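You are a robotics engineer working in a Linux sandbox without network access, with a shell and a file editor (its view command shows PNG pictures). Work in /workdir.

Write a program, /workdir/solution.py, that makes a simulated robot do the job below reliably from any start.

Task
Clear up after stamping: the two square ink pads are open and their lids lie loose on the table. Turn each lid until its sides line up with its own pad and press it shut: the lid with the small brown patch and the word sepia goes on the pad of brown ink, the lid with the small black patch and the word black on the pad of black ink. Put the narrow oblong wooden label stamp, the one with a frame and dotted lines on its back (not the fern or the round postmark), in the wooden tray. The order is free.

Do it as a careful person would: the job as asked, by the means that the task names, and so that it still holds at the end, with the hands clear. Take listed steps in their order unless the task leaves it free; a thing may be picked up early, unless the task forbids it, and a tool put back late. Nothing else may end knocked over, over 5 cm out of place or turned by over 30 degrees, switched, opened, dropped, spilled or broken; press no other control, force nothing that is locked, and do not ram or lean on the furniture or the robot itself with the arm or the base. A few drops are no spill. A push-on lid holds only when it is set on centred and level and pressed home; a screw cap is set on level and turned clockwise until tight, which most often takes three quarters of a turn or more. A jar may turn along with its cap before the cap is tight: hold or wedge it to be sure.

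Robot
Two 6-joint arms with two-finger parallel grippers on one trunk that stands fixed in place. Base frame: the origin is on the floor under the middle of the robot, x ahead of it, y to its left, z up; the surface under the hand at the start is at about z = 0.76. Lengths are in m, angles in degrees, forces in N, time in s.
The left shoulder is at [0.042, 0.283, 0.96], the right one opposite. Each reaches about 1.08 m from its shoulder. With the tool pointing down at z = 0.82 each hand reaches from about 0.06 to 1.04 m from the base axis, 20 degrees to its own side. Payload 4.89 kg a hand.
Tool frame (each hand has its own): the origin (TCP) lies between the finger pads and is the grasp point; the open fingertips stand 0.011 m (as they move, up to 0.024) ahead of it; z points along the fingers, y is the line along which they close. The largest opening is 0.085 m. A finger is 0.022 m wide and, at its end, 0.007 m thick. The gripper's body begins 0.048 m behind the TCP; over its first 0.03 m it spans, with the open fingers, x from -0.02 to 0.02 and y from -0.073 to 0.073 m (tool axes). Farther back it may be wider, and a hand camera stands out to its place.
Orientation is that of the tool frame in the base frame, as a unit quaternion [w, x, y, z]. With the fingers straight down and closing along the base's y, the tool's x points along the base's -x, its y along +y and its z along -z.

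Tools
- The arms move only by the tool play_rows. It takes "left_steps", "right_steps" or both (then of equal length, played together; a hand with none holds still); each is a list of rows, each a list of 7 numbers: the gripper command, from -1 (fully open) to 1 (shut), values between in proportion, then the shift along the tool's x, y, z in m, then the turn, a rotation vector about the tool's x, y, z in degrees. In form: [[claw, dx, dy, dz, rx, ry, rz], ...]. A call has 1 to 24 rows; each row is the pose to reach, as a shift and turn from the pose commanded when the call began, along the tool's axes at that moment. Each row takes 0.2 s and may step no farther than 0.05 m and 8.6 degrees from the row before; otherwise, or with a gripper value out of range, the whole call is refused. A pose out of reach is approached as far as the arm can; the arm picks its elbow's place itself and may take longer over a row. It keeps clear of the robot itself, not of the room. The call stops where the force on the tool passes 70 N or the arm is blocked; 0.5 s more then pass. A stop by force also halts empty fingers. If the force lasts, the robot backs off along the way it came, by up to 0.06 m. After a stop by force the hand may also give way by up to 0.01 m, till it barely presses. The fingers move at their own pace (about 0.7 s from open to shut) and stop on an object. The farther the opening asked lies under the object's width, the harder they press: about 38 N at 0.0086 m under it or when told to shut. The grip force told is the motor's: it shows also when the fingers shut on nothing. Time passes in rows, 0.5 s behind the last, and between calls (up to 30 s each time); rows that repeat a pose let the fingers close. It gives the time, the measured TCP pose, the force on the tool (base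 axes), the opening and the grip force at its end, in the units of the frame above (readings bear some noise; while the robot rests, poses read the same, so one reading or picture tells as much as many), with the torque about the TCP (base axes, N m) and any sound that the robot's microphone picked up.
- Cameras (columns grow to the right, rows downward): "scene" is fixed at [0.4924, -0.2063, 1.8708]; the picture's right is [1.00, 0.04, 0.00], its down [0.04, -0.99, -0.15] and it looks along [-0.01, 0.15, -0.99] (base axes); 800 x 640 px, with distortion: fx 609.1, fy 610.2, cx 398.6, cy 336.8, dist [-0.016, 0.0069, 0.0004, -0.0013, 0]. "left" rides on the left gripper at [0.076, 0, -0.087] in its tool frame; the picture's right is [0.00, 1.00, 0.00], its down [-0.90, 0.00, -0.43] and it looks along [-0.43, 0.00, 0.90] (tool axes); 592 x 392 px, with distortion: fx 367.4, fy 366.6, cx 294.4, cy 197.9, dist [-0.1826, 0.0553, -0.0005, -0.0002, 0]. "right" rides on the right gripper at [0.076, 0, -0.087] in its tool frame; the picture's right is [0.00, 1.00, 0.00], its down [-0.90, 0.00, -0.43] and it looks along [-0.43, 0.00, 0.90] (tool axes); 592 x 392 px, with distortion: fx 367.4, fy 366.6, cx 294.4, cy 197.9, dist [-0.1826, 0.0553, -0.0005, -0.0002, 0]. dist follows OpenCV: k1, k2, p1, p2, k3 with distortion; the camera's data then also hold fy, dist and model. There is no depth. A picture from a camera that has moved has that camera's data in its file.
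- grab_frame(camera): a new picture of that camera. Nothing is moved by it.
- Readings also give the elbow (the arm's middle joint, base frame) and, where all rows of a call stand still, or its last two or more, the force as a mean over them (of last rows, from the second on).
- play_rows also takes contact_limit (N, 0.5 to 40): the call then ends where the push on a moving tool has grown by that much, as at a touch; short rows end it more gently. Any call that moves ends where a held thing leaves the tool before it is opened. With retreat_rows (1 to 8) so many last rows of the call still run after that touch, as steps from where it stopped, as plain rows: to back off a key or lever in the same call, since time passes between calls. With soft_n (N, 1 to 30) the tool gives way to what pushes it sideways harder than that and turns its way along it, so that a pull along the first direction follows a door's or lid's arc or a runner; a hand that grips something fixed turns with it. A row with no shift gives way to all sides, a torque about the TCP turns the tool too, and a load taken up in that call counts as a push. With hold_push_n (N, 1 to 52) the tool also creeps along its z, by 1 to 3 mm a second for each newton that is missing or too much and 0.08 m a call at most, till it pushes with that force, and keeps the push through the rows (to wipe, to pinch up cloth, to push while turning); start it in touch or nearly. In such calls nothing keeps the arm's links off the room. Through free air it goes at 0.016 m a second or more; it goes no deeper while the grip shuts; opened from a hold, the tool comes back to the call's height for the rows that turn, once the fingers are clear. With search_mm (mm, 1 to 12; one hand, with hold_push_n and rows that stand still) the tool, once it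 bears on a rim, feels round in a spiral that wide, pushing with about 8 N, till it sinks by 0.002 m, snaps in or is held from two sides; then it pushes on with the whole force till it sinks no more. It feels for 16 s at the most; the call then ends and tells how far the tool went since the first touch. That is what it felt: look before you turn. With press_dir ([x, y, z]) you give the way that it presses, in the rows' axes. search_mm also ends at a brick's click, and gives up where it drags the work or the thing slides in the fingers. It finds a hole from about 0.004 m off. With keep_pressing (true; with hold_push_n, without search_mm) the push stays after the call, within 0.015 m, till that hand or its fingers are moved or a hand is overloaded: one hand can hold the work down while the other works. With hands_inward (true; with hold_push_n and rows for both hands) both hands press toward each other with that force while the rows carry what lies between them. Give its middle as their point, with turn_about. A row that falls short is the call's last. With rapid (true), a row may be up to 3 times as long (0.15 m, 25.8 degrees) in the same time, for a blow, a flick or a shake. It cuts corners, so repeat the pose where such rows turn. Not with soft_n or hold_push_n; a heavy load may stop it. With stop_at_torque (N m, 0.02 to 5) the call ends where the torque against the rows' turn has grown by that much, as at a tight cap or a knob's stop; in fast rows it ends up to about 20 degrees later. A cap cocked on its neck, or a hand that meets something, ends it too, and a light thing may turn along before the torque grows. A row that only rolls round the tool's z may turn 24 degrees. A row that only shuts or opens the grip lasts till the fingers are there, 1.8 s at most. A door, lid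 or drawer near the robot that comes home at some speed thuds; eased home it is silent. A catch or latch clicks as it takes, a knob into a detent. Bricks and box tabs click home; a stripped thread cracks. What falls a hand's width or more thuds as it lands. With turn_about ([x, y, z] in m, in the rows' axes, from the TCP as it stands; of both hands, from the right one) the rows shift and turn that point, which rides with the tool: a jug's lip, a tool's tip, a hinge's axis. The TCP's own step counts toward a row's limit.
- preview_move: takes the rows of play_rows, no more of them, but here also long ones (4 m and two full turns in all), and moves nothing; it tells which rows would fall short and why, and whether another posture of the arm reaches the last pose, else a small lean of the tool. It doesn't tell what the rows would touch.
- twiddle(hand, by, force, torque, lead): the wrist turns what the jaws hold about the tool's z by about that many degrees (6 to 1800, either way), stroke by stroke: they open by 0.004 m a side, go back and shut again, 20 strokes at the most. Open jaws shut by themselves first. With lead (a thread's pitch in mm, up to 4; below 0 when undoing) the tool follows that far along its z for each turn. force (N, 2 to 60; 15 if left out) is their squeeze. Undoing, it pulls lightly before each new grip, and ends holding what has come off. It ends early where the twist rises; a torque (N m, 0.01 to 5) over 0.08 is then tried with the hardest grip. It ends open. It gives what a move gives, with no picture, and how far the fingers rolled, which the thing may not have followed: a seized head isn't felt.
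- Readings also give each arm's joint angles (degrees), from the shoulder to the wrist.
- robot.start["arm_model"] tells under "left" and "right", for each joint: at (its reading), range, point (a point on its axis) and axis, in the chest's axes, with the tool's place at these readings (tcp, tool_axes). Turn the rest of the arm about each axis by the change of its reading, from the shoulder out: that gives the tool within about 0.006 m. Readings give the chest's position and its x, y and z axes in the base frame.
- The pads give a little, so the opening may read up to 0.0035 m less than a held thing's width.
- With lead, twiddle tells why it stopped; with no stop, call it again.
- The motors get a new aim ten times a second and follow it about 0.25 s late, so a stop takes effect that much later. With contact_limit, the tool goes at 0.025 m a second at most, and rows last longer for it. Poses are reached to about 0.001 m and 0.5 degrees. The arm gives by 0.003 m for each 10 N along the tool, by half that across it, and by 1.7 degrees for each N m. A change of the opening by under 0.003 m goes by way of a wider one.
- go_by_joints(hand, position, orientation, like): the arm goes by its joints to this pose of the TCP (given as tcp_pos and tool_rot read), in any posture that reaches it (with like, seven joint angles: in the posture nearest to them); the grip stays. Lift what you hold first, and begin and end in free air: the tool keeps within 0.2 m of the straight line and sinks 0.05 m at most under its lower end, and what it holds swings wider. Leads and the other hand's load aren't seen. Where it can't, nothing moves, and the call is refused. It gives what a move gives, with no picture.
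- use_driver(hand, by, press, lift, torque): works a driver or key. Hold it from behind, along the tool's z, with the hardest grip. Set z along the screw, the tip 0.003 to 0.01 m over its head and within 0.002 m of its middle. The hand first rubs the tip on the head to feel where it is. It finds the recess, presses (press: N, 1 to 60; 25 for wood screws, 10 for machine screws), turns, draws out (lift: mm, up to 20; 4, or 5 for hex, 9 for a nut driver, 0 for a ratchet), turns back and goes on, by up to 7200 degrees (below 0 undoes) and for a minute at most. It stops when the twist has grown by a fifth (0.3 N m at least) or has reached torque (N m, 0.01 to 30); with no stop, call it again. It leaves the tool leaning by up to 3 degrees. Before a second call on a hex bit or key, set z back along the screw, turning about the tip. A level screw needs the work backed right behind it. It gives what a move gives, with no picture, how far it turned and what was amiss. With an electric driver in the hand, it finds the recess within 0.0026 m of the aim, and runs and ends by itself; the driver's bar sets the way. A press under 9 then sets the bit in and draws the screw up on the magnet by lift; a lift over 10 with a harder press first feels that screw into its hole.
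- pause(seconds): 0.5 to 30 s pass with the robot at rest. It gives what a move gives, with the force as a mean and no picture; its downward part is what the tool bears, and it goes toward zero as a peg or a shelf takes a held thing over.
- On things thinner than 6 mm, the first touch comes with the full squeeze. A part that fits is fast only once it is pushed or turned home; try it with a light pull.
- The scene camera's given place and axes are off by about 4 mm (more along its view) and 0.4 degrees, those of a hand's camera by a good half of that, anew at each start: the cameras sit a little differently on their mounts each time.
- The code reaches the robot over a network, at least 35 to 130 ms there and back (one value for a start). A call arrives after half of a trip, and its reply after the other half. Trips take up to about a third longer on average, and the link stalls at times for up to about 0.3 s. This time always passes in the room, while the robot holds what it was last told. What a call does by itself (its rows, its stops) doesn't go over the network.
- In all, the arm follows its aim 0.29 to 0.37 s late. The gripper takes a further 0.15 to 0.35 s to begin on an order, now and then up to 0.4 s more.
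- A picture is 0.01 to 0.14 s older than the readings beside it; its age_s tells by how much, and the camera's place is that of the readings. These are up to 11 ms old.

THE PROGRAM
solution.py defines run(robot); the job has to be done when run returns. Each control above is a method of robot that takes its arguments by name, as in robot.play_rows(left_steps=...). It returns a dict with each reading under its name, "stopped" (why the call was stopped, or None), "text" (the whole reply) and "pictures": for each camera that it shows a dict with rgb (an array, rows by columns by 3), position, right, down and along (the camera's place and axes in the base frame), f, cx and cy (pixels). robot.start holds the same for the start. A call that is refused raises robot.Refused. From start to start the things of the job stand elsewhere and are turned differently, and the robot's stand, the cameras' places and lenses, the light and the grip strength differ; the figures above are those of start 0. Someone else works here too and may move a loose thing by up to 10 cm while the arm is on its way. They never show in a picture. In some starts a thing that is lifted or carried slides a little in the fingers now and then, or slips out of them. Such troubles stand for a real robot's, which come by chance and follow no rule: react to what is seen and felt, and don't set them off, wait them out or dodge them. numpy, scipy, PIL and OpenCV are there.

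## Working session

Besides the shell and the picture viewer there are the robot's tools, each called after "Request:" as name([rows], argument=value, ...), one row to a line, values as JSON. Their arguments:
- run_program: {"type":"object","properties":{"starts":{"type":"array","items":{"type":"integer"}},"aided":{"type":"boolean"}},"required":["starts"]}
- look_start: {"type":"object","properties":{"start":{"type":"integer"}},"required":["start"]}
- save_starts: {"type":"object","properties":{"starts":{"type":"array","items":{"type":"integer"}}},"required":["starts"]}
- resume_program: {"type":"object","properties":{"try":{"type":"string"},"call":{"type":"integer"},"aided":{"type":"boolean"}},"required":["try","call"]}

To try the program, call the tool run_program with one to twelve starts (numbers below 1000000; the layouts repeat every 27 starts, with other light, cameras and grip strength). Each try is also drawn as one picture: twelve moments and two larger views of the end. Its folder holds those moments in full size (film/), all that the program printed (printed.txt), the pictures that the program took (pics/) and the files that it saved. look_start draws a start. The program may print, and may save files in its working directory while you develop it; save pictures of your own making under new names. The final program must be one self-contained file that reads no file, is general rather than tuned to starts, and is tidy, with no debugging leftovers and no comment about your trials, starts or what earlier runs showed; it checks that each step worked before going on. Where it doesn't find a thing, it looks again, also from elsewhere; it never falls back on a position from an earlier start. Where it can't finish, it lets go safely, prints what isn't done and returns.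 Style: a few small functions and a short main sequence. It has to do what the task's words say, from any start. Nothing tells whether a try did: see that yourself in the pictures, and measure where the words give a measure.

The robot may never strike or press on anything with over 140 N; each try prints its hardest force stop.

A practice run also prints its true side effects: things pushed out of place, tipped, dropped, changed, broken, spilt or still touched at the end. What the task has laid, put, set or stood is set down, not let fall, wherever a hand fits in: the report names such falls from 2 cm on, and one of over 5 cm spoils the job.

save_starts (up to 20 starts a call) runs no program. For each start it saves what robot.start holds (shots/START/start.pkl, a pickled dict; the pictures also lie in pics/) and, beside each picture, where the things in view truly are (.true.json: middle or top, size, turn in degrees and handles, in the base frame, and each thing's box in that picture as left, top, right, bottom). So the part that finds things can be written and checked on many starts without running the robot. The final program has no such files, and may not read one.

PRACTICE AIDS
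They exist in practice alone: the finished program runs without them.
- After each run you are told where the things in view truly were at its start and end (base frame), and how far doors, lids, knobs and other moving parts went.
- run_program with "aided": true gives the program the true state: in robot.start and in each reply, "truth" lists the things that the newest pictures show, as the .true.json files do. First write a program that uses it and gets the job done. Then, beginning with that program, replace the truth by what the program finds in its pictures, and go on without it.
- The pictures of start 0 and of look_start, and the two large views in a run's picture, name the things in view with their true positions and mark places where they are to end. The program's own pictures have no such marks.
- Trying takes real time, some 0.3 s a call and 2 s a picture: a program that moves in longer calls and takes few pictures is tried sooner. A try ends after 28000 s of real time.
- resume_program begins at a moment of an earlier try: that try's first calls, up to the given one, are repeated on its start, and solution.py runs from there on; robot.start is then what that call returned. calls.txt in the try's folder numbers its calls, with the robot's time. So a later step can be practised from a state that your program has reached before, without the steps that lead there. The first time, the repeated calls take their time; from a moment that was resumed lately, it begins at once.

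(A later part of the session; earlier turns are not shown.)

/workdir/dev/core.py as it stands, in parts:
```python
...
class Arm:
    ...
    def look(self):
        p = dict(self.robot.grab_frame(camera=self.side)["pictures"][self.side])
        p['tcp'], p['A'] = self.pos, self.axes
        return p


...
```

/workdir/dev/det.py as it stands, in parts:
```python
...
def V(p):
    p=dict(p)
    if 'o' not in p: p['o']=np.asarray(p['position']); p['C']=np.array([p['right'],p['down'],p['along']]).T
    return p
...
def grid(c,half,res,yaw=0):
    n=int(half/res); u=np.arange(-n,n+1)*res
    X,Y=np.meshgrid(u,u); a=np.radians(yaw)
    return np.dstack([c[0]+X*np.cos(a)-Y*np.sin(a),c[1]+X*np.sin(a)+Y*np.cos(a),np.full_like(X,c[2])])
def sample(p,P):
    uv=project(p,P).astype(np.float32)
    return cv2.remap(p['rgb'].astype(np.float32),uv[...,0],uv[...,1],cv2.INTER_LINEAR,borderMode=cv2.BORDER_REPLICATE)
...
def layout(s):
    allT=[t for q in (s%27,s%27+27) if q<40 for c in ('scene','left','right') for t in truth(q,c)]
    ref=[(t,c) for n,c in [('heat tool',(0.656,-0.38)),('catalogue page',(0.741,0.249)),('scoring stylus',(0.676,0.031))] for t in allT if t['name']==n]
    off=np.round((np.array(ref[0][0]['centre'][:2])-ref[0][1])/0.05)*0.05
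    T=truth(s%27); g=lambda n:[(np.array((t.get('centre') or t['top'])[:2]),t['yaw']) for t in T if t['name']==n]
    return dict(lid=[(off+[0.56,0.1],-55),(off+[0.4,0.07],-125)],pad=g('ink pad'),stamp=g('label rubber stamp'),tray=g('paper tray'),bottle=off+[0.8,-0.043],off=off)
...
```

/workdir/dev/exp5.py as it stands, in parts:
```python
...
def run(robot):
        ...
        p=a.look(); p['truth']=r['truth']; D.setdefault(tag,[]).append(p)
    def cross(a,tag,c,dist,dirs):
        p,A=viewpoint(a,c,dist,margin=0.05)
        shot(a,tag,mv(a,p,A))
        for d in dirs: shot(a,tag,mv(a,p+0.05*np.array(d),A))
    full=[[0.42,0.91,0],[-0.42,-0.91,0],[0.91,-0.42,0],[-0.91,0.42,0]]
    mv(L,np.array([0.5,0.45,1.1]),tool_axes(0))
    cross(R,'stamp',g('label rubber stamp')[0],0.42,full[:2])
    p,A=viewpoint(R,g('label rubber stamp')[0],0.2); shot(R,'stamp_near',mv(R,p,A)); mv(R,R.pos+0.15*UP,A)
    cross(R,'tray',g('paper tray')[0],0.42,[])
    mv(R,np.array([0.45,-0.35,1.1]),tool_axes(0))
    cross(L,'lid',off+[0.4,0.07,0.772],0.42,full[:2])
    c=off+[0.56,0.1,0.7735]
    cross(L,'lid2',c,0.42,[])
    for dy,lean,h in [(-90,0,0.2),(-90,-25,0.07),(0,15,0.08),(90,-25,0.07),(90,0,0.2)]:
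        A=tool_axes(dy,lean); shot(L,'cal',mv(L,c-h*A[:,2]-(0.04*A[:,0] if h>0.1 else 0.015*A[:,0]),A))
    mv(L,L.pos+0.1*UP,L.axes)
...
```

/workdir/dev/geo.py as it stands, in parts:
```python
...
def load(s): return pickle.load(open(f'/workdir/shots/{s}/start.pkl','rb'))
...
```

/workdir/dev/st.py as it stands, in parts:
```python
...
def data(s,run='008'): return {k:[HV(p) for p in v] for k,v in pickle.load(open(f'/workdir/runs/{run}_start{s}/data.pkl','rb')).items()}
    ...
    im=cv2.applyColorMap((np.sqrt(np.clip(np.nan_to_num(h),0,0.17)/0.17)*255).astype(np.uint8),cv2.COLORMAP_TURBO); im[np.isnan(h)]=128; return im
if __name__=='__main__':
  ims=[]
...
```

View /workdir/dev/m0.png

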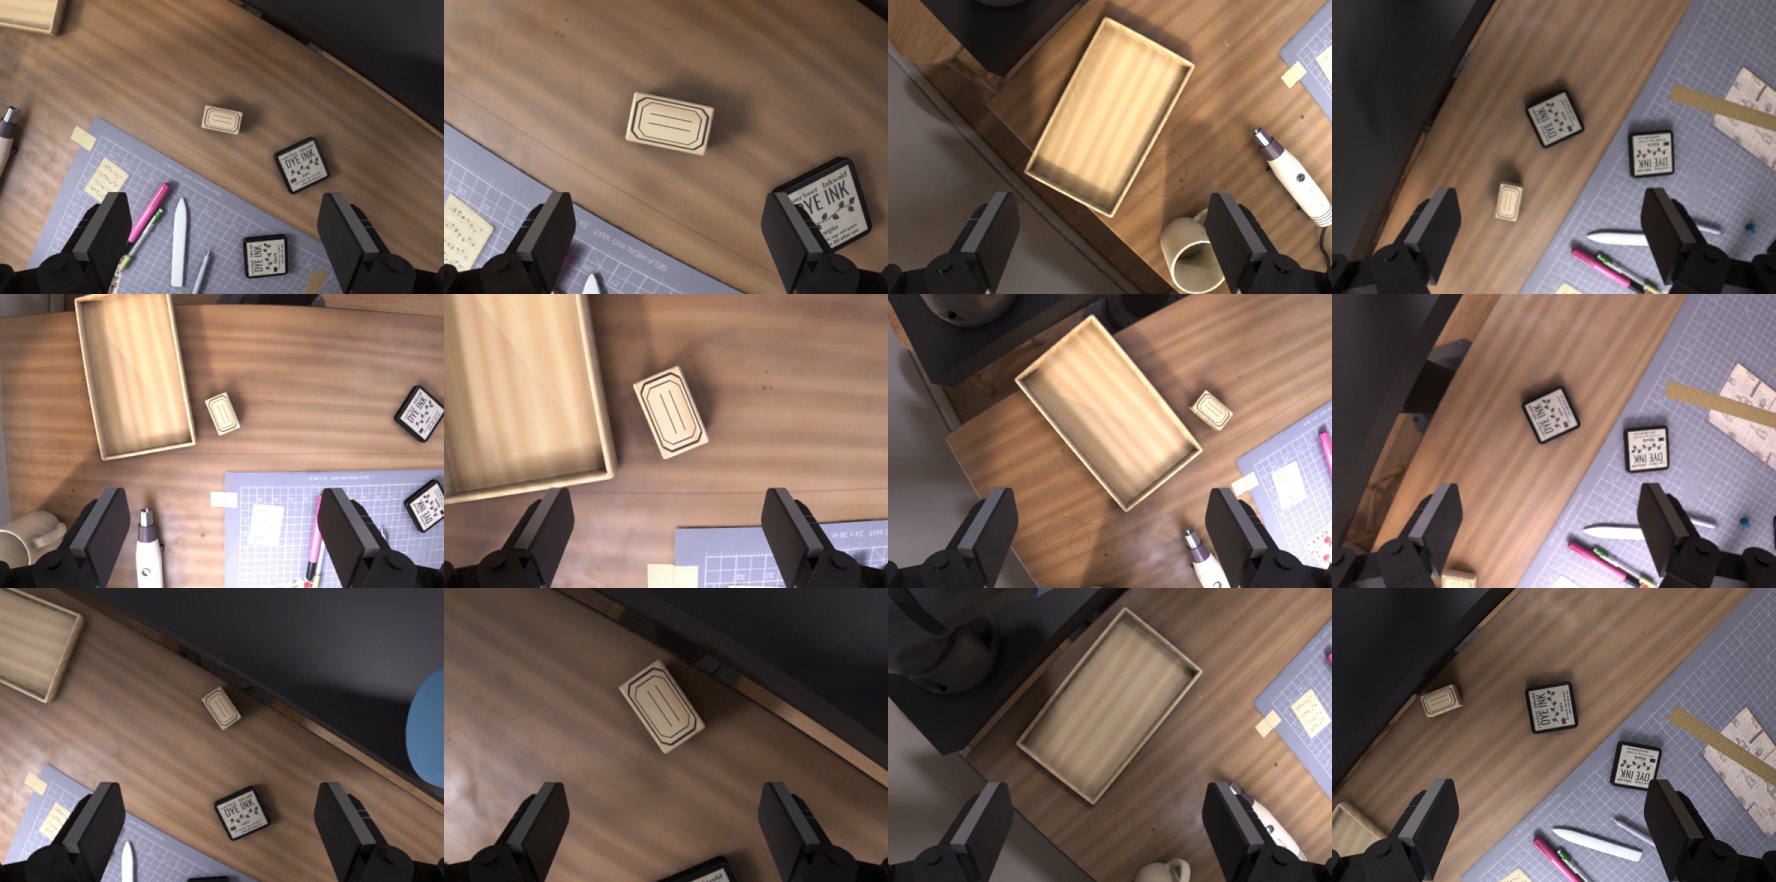

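View /workdir/dev/m1.png

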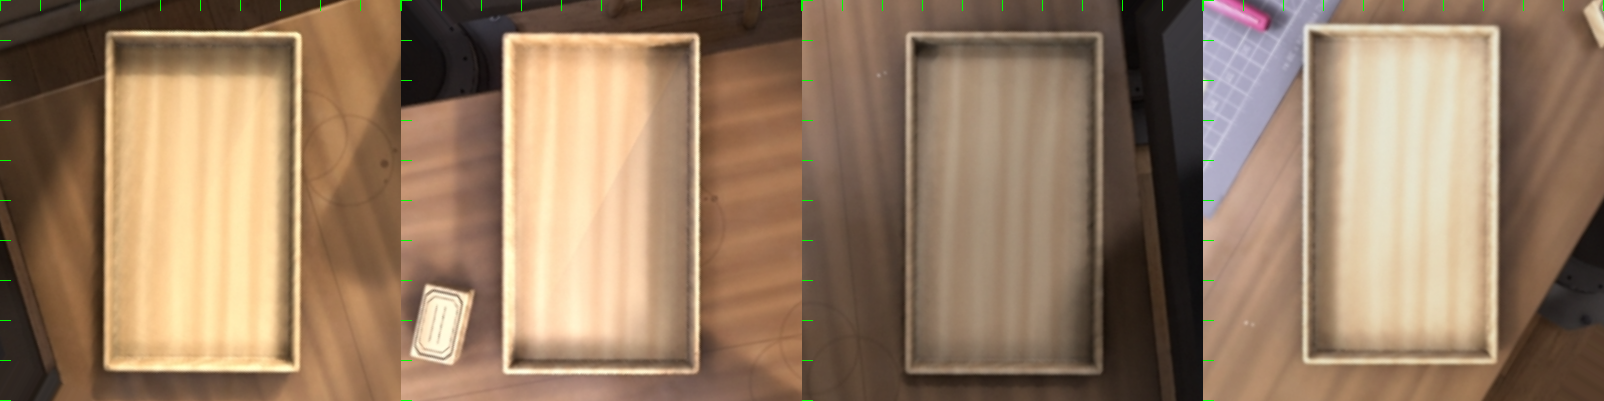

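```bash
cd /workdir/dev; cat > det2.py <<'E'
from st import *
def inside(x,y,hx,hy): return (abs(x)<hx)&(abs(y)<hy)
def lid(x,y):
    return np.select([inside(x+12.6,y-22,3,4.5),inside(x-13.5,y,6.5,24),inside(x+1,y,5,25),inside(x,y,31,31),inside(x,y,37,37)],[0.2,0.5,0.62,0.8,0.1],0.5)
def pad(x,y): return np.select([inside(x,y,29,29),inside(x,y,37,37)],[0.28,0.1],0.55)
def stamp(x,y):
    ring=np.maximum(np.maximum(abs(x)-25,abs(y)-14.3),(abs(x)+abs(y)-34.3)*0.7)
    inner=np.maximum(np.maximum(abs(x)-20.6,abs(y)-11.7),(abs(x)+abs(y)-27.6)*0.7)
    return np.select([(abs(ring)<0.7)|(abs(inner)<0.4)|inside(x,abs(y)-3.2,14.5,0.3),inside(x,y,28,17)],[0.25,0.8],0.45)
def tray(x,y): return np.select([inside(x,y,115,62),inside(x,y,122,68),inside(x,y,127,73)],[0.7,0.5,0.8],0.4)
K={'lid':(lid,0.7725,(40,40),360,6,0.02),'pad':(pad,0.773,(42,42),90,6,0.03),'stamp':(stamp,0.785,(30,19),180,5,0.004),'tray':(tray,0.79,(137,83),180,2,0.008)}
def band(im,lo,hi):
    im=cv2.GaussianBlur(im,(0,0),lo) if lo>0.3 else im
    return im-cv2.GaussianBlur(im,(0,0),hi)
def search2(p,kind,c,radius,cell,top=5,eps=0.03):
    fn,z,size,sym,step,wide=K[kind]
    n=(np.array(size)/1000/cell).astype(int); m=int(3*wide/cell)
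    ax=[(np.arange((2*(k+m)+1)*5)-((2*(k+m)+1)*5-1)/2)*cell*200 for k in n]
    t=cv2.resize(fn(*np.meshgrid(*ax)).astype(np.float32),None,fx=0.2,fy=0.2,interpolation=cv2.INTER_AREA)
    px=(p['o'][2]-z)/p['f']
    t=np.log(cv2.GaussianBlur(t,(0,0),0.7*px/cell)+0.03); t=(t-cv2.GaussianBlur(t,(0,0),wide/cell))[m:-m,m:-m]; t=t-t.mean()
    P=grid([c[0],c[1],z],radius+np.hypot(*size)/1000,cell)
    g=np.log(sample(p,P)[...,:2].mean(2)/255+0.03); g=g-cv2.GaussianBlur(g,(0,0),wide/cell)
    yaws=np.arange(0,sym,step); S=[]
    for a in yaws:
        M=cv2.getRotationMatrix2D((len(g)//2,)*2,float(a),1)
        r=cv2.warpAffine(g,M,g.shape)
        var=cv2.blur(r*r,t.shape[::-1])-cv2.blur(r,t.shape[::-1])**2
        s=cv2.filter2D(r,-1,t/t.size/t.std())/np.sqrt(var+eps**2)
        S.append(cv2.warpAffine(s,M,g.shape,flags=cv2.WARP_INVERSE_MAP|cv2.INTER_LINEAR))
    S=np.array(S); B=S.max(0)*(np.linalg.norm(P[...,:2]-c[:2],axis=2)<radius); out=[]
    for _ in range(top):
        i,j=np.unravel_index(B.argmax(),B.shape)
        out.append((B[i,j],P[i,j],yaws[S[:,i,j].argmax()])); B[np.linalg.norm(P-P[i,j],axis=2)<size[1]*0.0015]=0
    return out
def rep(kind,H,L,need=None):
    tp=[max([h[0] for h in H if np.linalg.norm(h[1][:2]-c)<0.02]+[0]) for c,_ in L[kind]]
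    fp=[h for h in H if all(np.linalg.norm(h[1][:2]-c)>0.02 for c,_ in L[kind])][0]
    return tp,fp[0],(fp[1][:2]-L['off']).round(2)
if __name__=='__main__':
    for s in (2,6,10,21):
        D=data(s); L=layout(s)
        for kind,tag,cell in (('lid','lid',0.002),('lid','pad',0.002),('pad','pad',0.002),('pad','pad2',0.002),('pad','lid2',0.002),('stamp','stamp',0.001),('stamp','stamp_near',0.001),('stamp','pad2',0.001),('tray','tray',0.003),('tray','pad',0.003)):
            p=D[tag][0]; c=p['o']+p['C'][:,2]*(0.77-p['o'][2])/p['C'][2,2]
            t0=time.time(); tp,fp,w=rep(kind,search2(p,kind,c,0.22,cell),L); print(f'{kind}/{tag}',np.round(tp,2),f'{fp:.2f}',end=' | ')
        print()
    R={k:[] for k in K}
    for s in range(40):
        p=V(load(s)['pictures']['scene']); L=layout(s)
        for kind,cell in (('lid',0.003),('pad',0.003),('stamp',0.002),('tray',0.004)):
            tp,fp,w=rep(kind,search2(p,kind,np.array([0.55,0]),0.6,cell,top=6),L); R[kind].append((s,min(tp),fp,w))
    for k,v in R.items():
        print(k,'true',np.sort([x[1] for x in v])[[0,1,2,5,20]],'false',np.sort([x[2] for x in v])[[-1,-3,20]],'bad',[(x[0],round(float(x[1]),2),round(float(x[2]),2),x[3].tolist()) for x in v if x[1]<x[2]])
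E
time python3 det2.py
```

```text
lid/lid [0.82 0.78] 0.46 | lid/pad [0 0] 0.68 | pad/pad [0.84 0.81] 0.36 | pad/pad2 [0.8  0.69] 0.38 | pad/lid2 [0 0] 0.52 | stamp/stamp [0.56] 0.26 | stamp/stamp_near [0.5] 0.28 | stamp/pad2 [0] 0.24 | tray/tray [0.55] 0.28 | tray/pad [0] 0.20 | 
lid/lid [0.86 0.79] 0.51 | lid/pad [0 0] 0.77 | pad/pad [0.88 0.83] 0.34 | pad/pad2 [0.85 0.57] 0.38 | pad/lid2 [0 0] 0.46 | stamp/stamp [0.55] 0.26 | stamp/stamp_near [0.48] 0.23 | stamp/pad2 [0] 0.30 | tray/tray [0.54] 0.27 | tray/pad [0] 0.17 | 
lid/lid [0.79 0.82] 0.46 | lid/pad [0 0] 0.75 | pad/pad [0.86 0.84] 0.43 | pad/pad2 [0.84 0.72] 0.33 | pad/lid2 [0 0] 0.52 | stamp/stamp [0.57] 0.22 | stamp/stamp_near [0.52] 0.22 | stamp/pad2 [0] 0.30 | tray/tray [0.58] 0.25 | tray/pad [0] 0.16 | 
lid/lid [0.8  0.81] 0.47 | lid/pad [0 0] 0.63 | pad/pad [0.86 0.8 ] 0.43 | pad/pad2 [0.8  0.64] 0.35 | pad/lid2 [0 0] 0.54 | stamp/stamp [0.47] 0.24 | stamp/stamp_near [0.48] 0.31 | stamp/pad2 [0] 0.22 | tray/tray [0.69] 0.28 | tray/pad [0] 0.19 | 
lid true [0.    0.72  0.731 0.751 0.784] false [0.791 0.753 0.643] bad [(21, 0.0, 0.79, [0.58, 0.1])]
pad true [0.    0.512 0.533 0.568 0.655] false [0.713 0.555 0.486] bad [(21, 0.0, 0.71, [0.92, 0.11]), (25, 0.51, 0.51, [0.07, 0.27])]
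stamp true [0.    0.    0.    0.    0.329] false [0.401 0.387 0.337] bad [(0, 0.32, 0.35, [0.75, 0.14]), (1, 0.0, 0.37, [0.98, 0.41]), (2, 0.31, 0.33, [0.66, -0.14]), (4, 0.0, 0.33, [0.66, 0.31]), (7, 0.32, 0.32, [0.71, -0.29]), (8, 0.37, 0.37, [0.61, -0.51]), (11, 0.33, 0.35, [0.55, -0.31]), (13, 0.0, 0.32, [0.7, -0.32]), (15, 0.0, 0.34, [0.18, -0.47]), (19, 0.0, 0.37, [0.75, 0.48]), (20, 0.28, 0.31, [0.15, 0.21]), (21, 0.0, 0.39, [0.54, -0.27]), (22, 0.0, 0.33, [0.92, 0.01]), (25, 0.0, 0.36, [0.24, 0.27]), (30, 0.33, 0.35, [0.23, 0.36]), (31, 0.0, 0.35, [0.71, -0.24]), (32, 0.0, 0.34, [0.66, -0.13]), (33, 0.0, 0.39, [0.2, 0.25]), (34, 0.0, 0.32, [0.65, -0.42]), (35, 0.29, 0.3, [0.88, -0.41]), (38, 0.0, 0.32, [0.68, -0.17])]
tray true [0.    0.    0.    0.313 0.437] false [0.435 0.419 0.35 ] bad [(8, 0.0, 0.43, [0.34, -0.38]), (11, 0.0, 0.41, [0.43, -0.35]), (14, 0.38, 0.42, [0.38, -0.56]), (16, 0.38, 0.41, [0.25, 0.25]), (22, 0.0, 0.35, [0.36, -0.49]), (24, 0.31, 0.43, [0.31, 0.35]), (26, 0.0, 0.41, [0.25, 0.17]), (28, 0.4, 0.42, [0.24, 0.41]), (32, 0.0, 0.34, [0.31, -0.09])]
real	4m32.637s
user	4m53.067s
sys	0m21.040s
```

```bash
cd /workdir; ls; ls dev runs; cat dev/core.py; cat dev/vis.py
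```

```text
dev
pics
runs
shots
solution.py
start0
dev:
ba.py
base.py
core.py
det.py
det2.py
exp1.py
exp2.py
exp3.py
exp4.py
exp5.py
fit.py
geo.py
kin.py
m0.png
m1.png
m2.png
m3.png
m4.png
mont.py
st.py
vis.py

runs:
003_start0
004_start0
005_start0
006_start0
007_start0
008_start10
008_start2
008_start21
008_start6
import functools
import itertools

import cv2
import numpy as np
from scipy.ndimage import gaussian_filter1d
from scipy.optimize import least_squares
from scipy.spatial.transform import Rotation

TABLE = 0.76
UP = np.array([0.0, 0.0, 1.0])
DOWNWARD = np.diag([-1.0, 1.0, -1.0])
CAMERA = np.array([0.0758, 0.0, -0.0873])
CAMERA_PITCH = 25.5


def turn(vector):
    return Rotation.from_rotvec(vector, degrees=True).as_matrix()


def tool_axes(yaw, lean=0.0):
    return turn(yaw * UP) @ DOWNWARD @ turn([0, -lean, 0])


def heading(vector):
    return np.degrees(np.arctan2(vector[1], vector[0]))


class Arm:
    def __init__(self, robot, side):
        self.robot, self.side = robot, side
        self.base = np.array(robot.start["chest position"]) + robot.start["arm_model"][side]["point"][0]
        self.claw, self.mount_error = -1.0, np.zeros(6)
        self.read(robot.start)

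    def read(self, reply):
        self.pos = np.array(reply[self.side + "_tcp_pos"])
        self.axes = Rotation.from_quat(np.roll(reply[self.side + "_tool_rot"], -1)).as_matrix()
        self.gap = reply[self.side + "_finger_gap"]
        return reply

    def posture(self, pos, axes):
        wrist = pos - 0.242 * axes[:, 2] - self.base
        swing = heading(wrist) + np.sign(self.base[1]) * np.degrees(np.arcsin(min(1, 0.134 / np.hypot(*wrist[:2]))))
        ahead, aside, _ = turn(swing * UP).T
        link = np.cross(axes[:, 2], aside)
        link /= np.linalg.norm(link)
        forearm_end = wrist - 0.1 * link
        return np.hypot(forearm_end @ ahead, forearm_end[2]), swing, heading(-link @ axes)

    def reaches(self, pos, axes):
        span, _, roll = self.posture(pos, axes)
        return 0.17 < span < 0.805 and abs(roll) < 168

    def angles(self, pos, axes):
        _, swing, roll = self.posture(pos, axes)
        angles = Rotation.from_matrix(axes @ DOWNWARD).as_euler("ZYX", degrees=True)
        angles[0] += 360 * np.round((swing + roll - angles[0]) / 360)
        return angles

    def move(self, pos, axes=None, step=0.035, **options):
        axes = self.axes if axes is None else axes
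        start = np.r_[self.pos, self.angles(self.pos, self.axes)]
        change = np.r_[pos, self.angles(pos, axes)] - start
        count = int(max(np.linalg.norm(change[:3]) / step, np.abs(change[3:]).sum() / 7)) + 1
        path = start + np.minimum(np.arange(1, count + 2) / count, 1)[:, None] * change
        for part in np.array_split(path, len(path) // 24 + 1):
            turns = Rotation.from_euler("ZYX", part[:, 3:], degrees=True).as_matrix() @ DOWNWARD
            rows = np.c_[np.full(len(part), self.claw), (part[:, :3] - self.pos) @ self.axes,
                         Rotation.from_matrix(self.axes.T @ turns).as_rotvec(degrees=True)]
            reply = self.read(self.robot.play_rows(**{self.side + "_steps": rows.tolist()}, **options))
            if reply["stopped"]:
                break
        return reply

    def grip(self, opening):
        self.claw = 1 - 2 * opening / 0.085
        return self.read(self.robot.play_rows(**{self.side + "_steps": [[self.claw] + [0] * 6] * 2}))

    def look(self):
        p = dict(self.robot.grab_frame(camera=self.side)["pictures"][self.side])
        p['tcp'], p['A'] = self.pos, self.axes
        return p


def viewpoint(arm, target, distance, above=6.0, margin=0.0):
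    options = []
    for yaw, lean in itertools.product(range(-180, 180, 15), range(-40, 31, 10)):
        axes = tool_axes(yaw, lean)
        ray = axes @ turn([0, above - CAMERA_PITCH, 0])[:, 2]
        pos = target - distance * ray - axes @ CAMERA
        if all(arm.reaches(pos + s * margin * np.array(d), axes) for s in (-1, 1) for d in ([0.42,0.91,0],[0.91,-0.42,0])):
            roll = abs(arm.posture(pos, axes)[2] - arm.posture(arm.pos, arm.axes)[2])
            options.append((np.degrees(np.arccos(-ray[2])) + 0.15 * roll, pos, axes))
    return min(options, key=lambda option: option[0])[1:]
from scipy.optimize import least_squares
from scipy.ndimage import gaussian_filter1d, map_coordinates
def RZ(a): return Rot.from_euler('z',a,degrees=True).as_matrix()
def RV(v): return Rot.from_rotvec(v,degrees=True).as_matrix()
MOUNT=np.array([0.0758,0,-0.0873])
def project(p, P):
    d=(np.asarray(P,float)-p['o'])@p['C']
    z=d[...,2]; x=d[...,0]/z; y=d[...,1]/z
    k1,k2,p1,p2,k3=p['dist']
    r2=x*x+y*y
    s=1+k1*r2+k2*r2*r2+k3*r2**3
    xd=x*s+2*p1*x*y+p2*(r2+2*x*x); yd=y*s+p1*(r2+2*y*y)+2*p2*x*y
    return np.stack([p['f']*xd+p['cx'],p['fy']*yd+p['cy']],-1)
def view(arm,cal=np.zeros(6)):
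    p=dict(arm.look()); p['tcp']=arm.pos; p['A']=arm.axes
    return place(p,cal)
def place(p,cal):
    p=dict(p)
    p['o']=p['tcp']+p['A']@(MOUNT+cal[:3]); p['C']=np.array([p['right'],p['down'],p['along']]).T@RV(cal[3:6])
    return p
def sample(p,img,P):
    uv=project(p,P)
    return map_coordinates(img,[uv[...,1],uv[...,0]],order=1,cval=np.nan)
NORM=np.array([[1,0,0],[0,1,0],[-1,0,0],[0,-1,0.]])
def edges(p,c,R,half,w,n=24):
    g=p['rgb'].astype(float).mean(2)
    t=np.linspace(-0.8,0.8,n)*half; s=np.linspace(-w,w,81)
    N=np.repeat(NORM,n,0); T=np.cross([0,0,1],N)
    B=N*half+T*np.tile(t,4)[:,None]
    prof=sample(p,g,c+(B[:,None]+N[:,None]*s[:,None])@R.T)
    px=np.linalg.norm(c-p['o'])/p['f']
    d=-gaussian_filter1d(prof,0.7*px/(s[1]-s[0]),axis=1,order=1,mode='nearest')
    ok=np.isfinite(d).all(1); d=np.nan_to_num(d)
    k=d.argmax(1); m=d.max(1,keepdims=True)
    wt=np.clip(d-0.5*m,0,None)*(np.abs(s-s[k][:,None])<2.5*px)
    off=(wt*s).sum(1)/(wt.sum(1)+1e-12)
    E=c+(B+N*off[:,None])@R.T
    return ((E-p['o'])@p['C'])[ok],N[ok]
def resid(p,rays,N,c,R,half):
    rays=rays@p['C'].T; o=p['o']
    t=((c-o)@R[:,2])/(rays@R[:,2])
    return 1000*((((o+rays*t[:,None]-c)@R)*N).sum(1)-half)
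def fit(p,c,yaw,half,ws=(0.006,0.002,0.0015),tilt=False):
    x=np.r_[c,yaw,0,0][:6 if tilt else 4]
    ax=lambda x:(RV([x[4],x[5],0]) if tilt else np.eye(3))@RZ(x[3])
    for w in ws:
        rays,N=edges(p,x[:3],ax(x),half,w)
        r=least_squares(lambda x:resid(p,rays,N,x[:3],ax(x),half),x,loss='cauchy',f_scale=0.3,x_scale=([.001]*3+[1]*3)[:len(x)])
        x=r.x
    return x,np.mean(np.abs(r.fun)<0.3),rays,N
LABEL=0.0308; CUSH=0.0292
def calibrate(L,c,yaw):
    D=[]
    for dy,lean,h in [(-60,0,0.17),(-90,20,0.06),(0,-20,0.06),(90,-20,0.06),(90,0,0.17)]:
        A=tool_axes(dy,lean)
        L.move(c-h*A[:,2]-0.3*h*A[:,0],A,hold=2); p=view(L)
        x,q,rays,N=fit(p,c,yaw,LABEL); D.append((p,rays,N))
    def F(v): return np.r_[np.concatenate([resid(place(p,v),rays,N,v[6:9],RZ(v[9]),LABEL) for p,rays,N in D]),v[:3]/0.003,v[3:6]/0.3]
    r=least_squares(F,np.r_[np.zeros(6),c,yaw],x_scale=[.001]*3+[1]*3+[.001]*3+[1],loss='soft_l1',f_scale=0.5)
    print('cal',r.x,np.std(r.fun))
    return r.x[:6],r.x[6:]
def settle(L,pos,A=None):
    L.move(pos,A); 
    for _ in range(3):
        e=np.asarray(pos)-L.pos
        if np.linalg.norm(e)<0.0003: break
        L.move(L.cpos+e,hold=1); L.say(' settle')
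def tr(r,names=('ink pad','ink pad lid')):
    print('  truth',[(t['name'],t['centre'],t['yaw'],t['tilt'],t['foot_top_z']) for t in r['truth'] if t['name'] in names])
```

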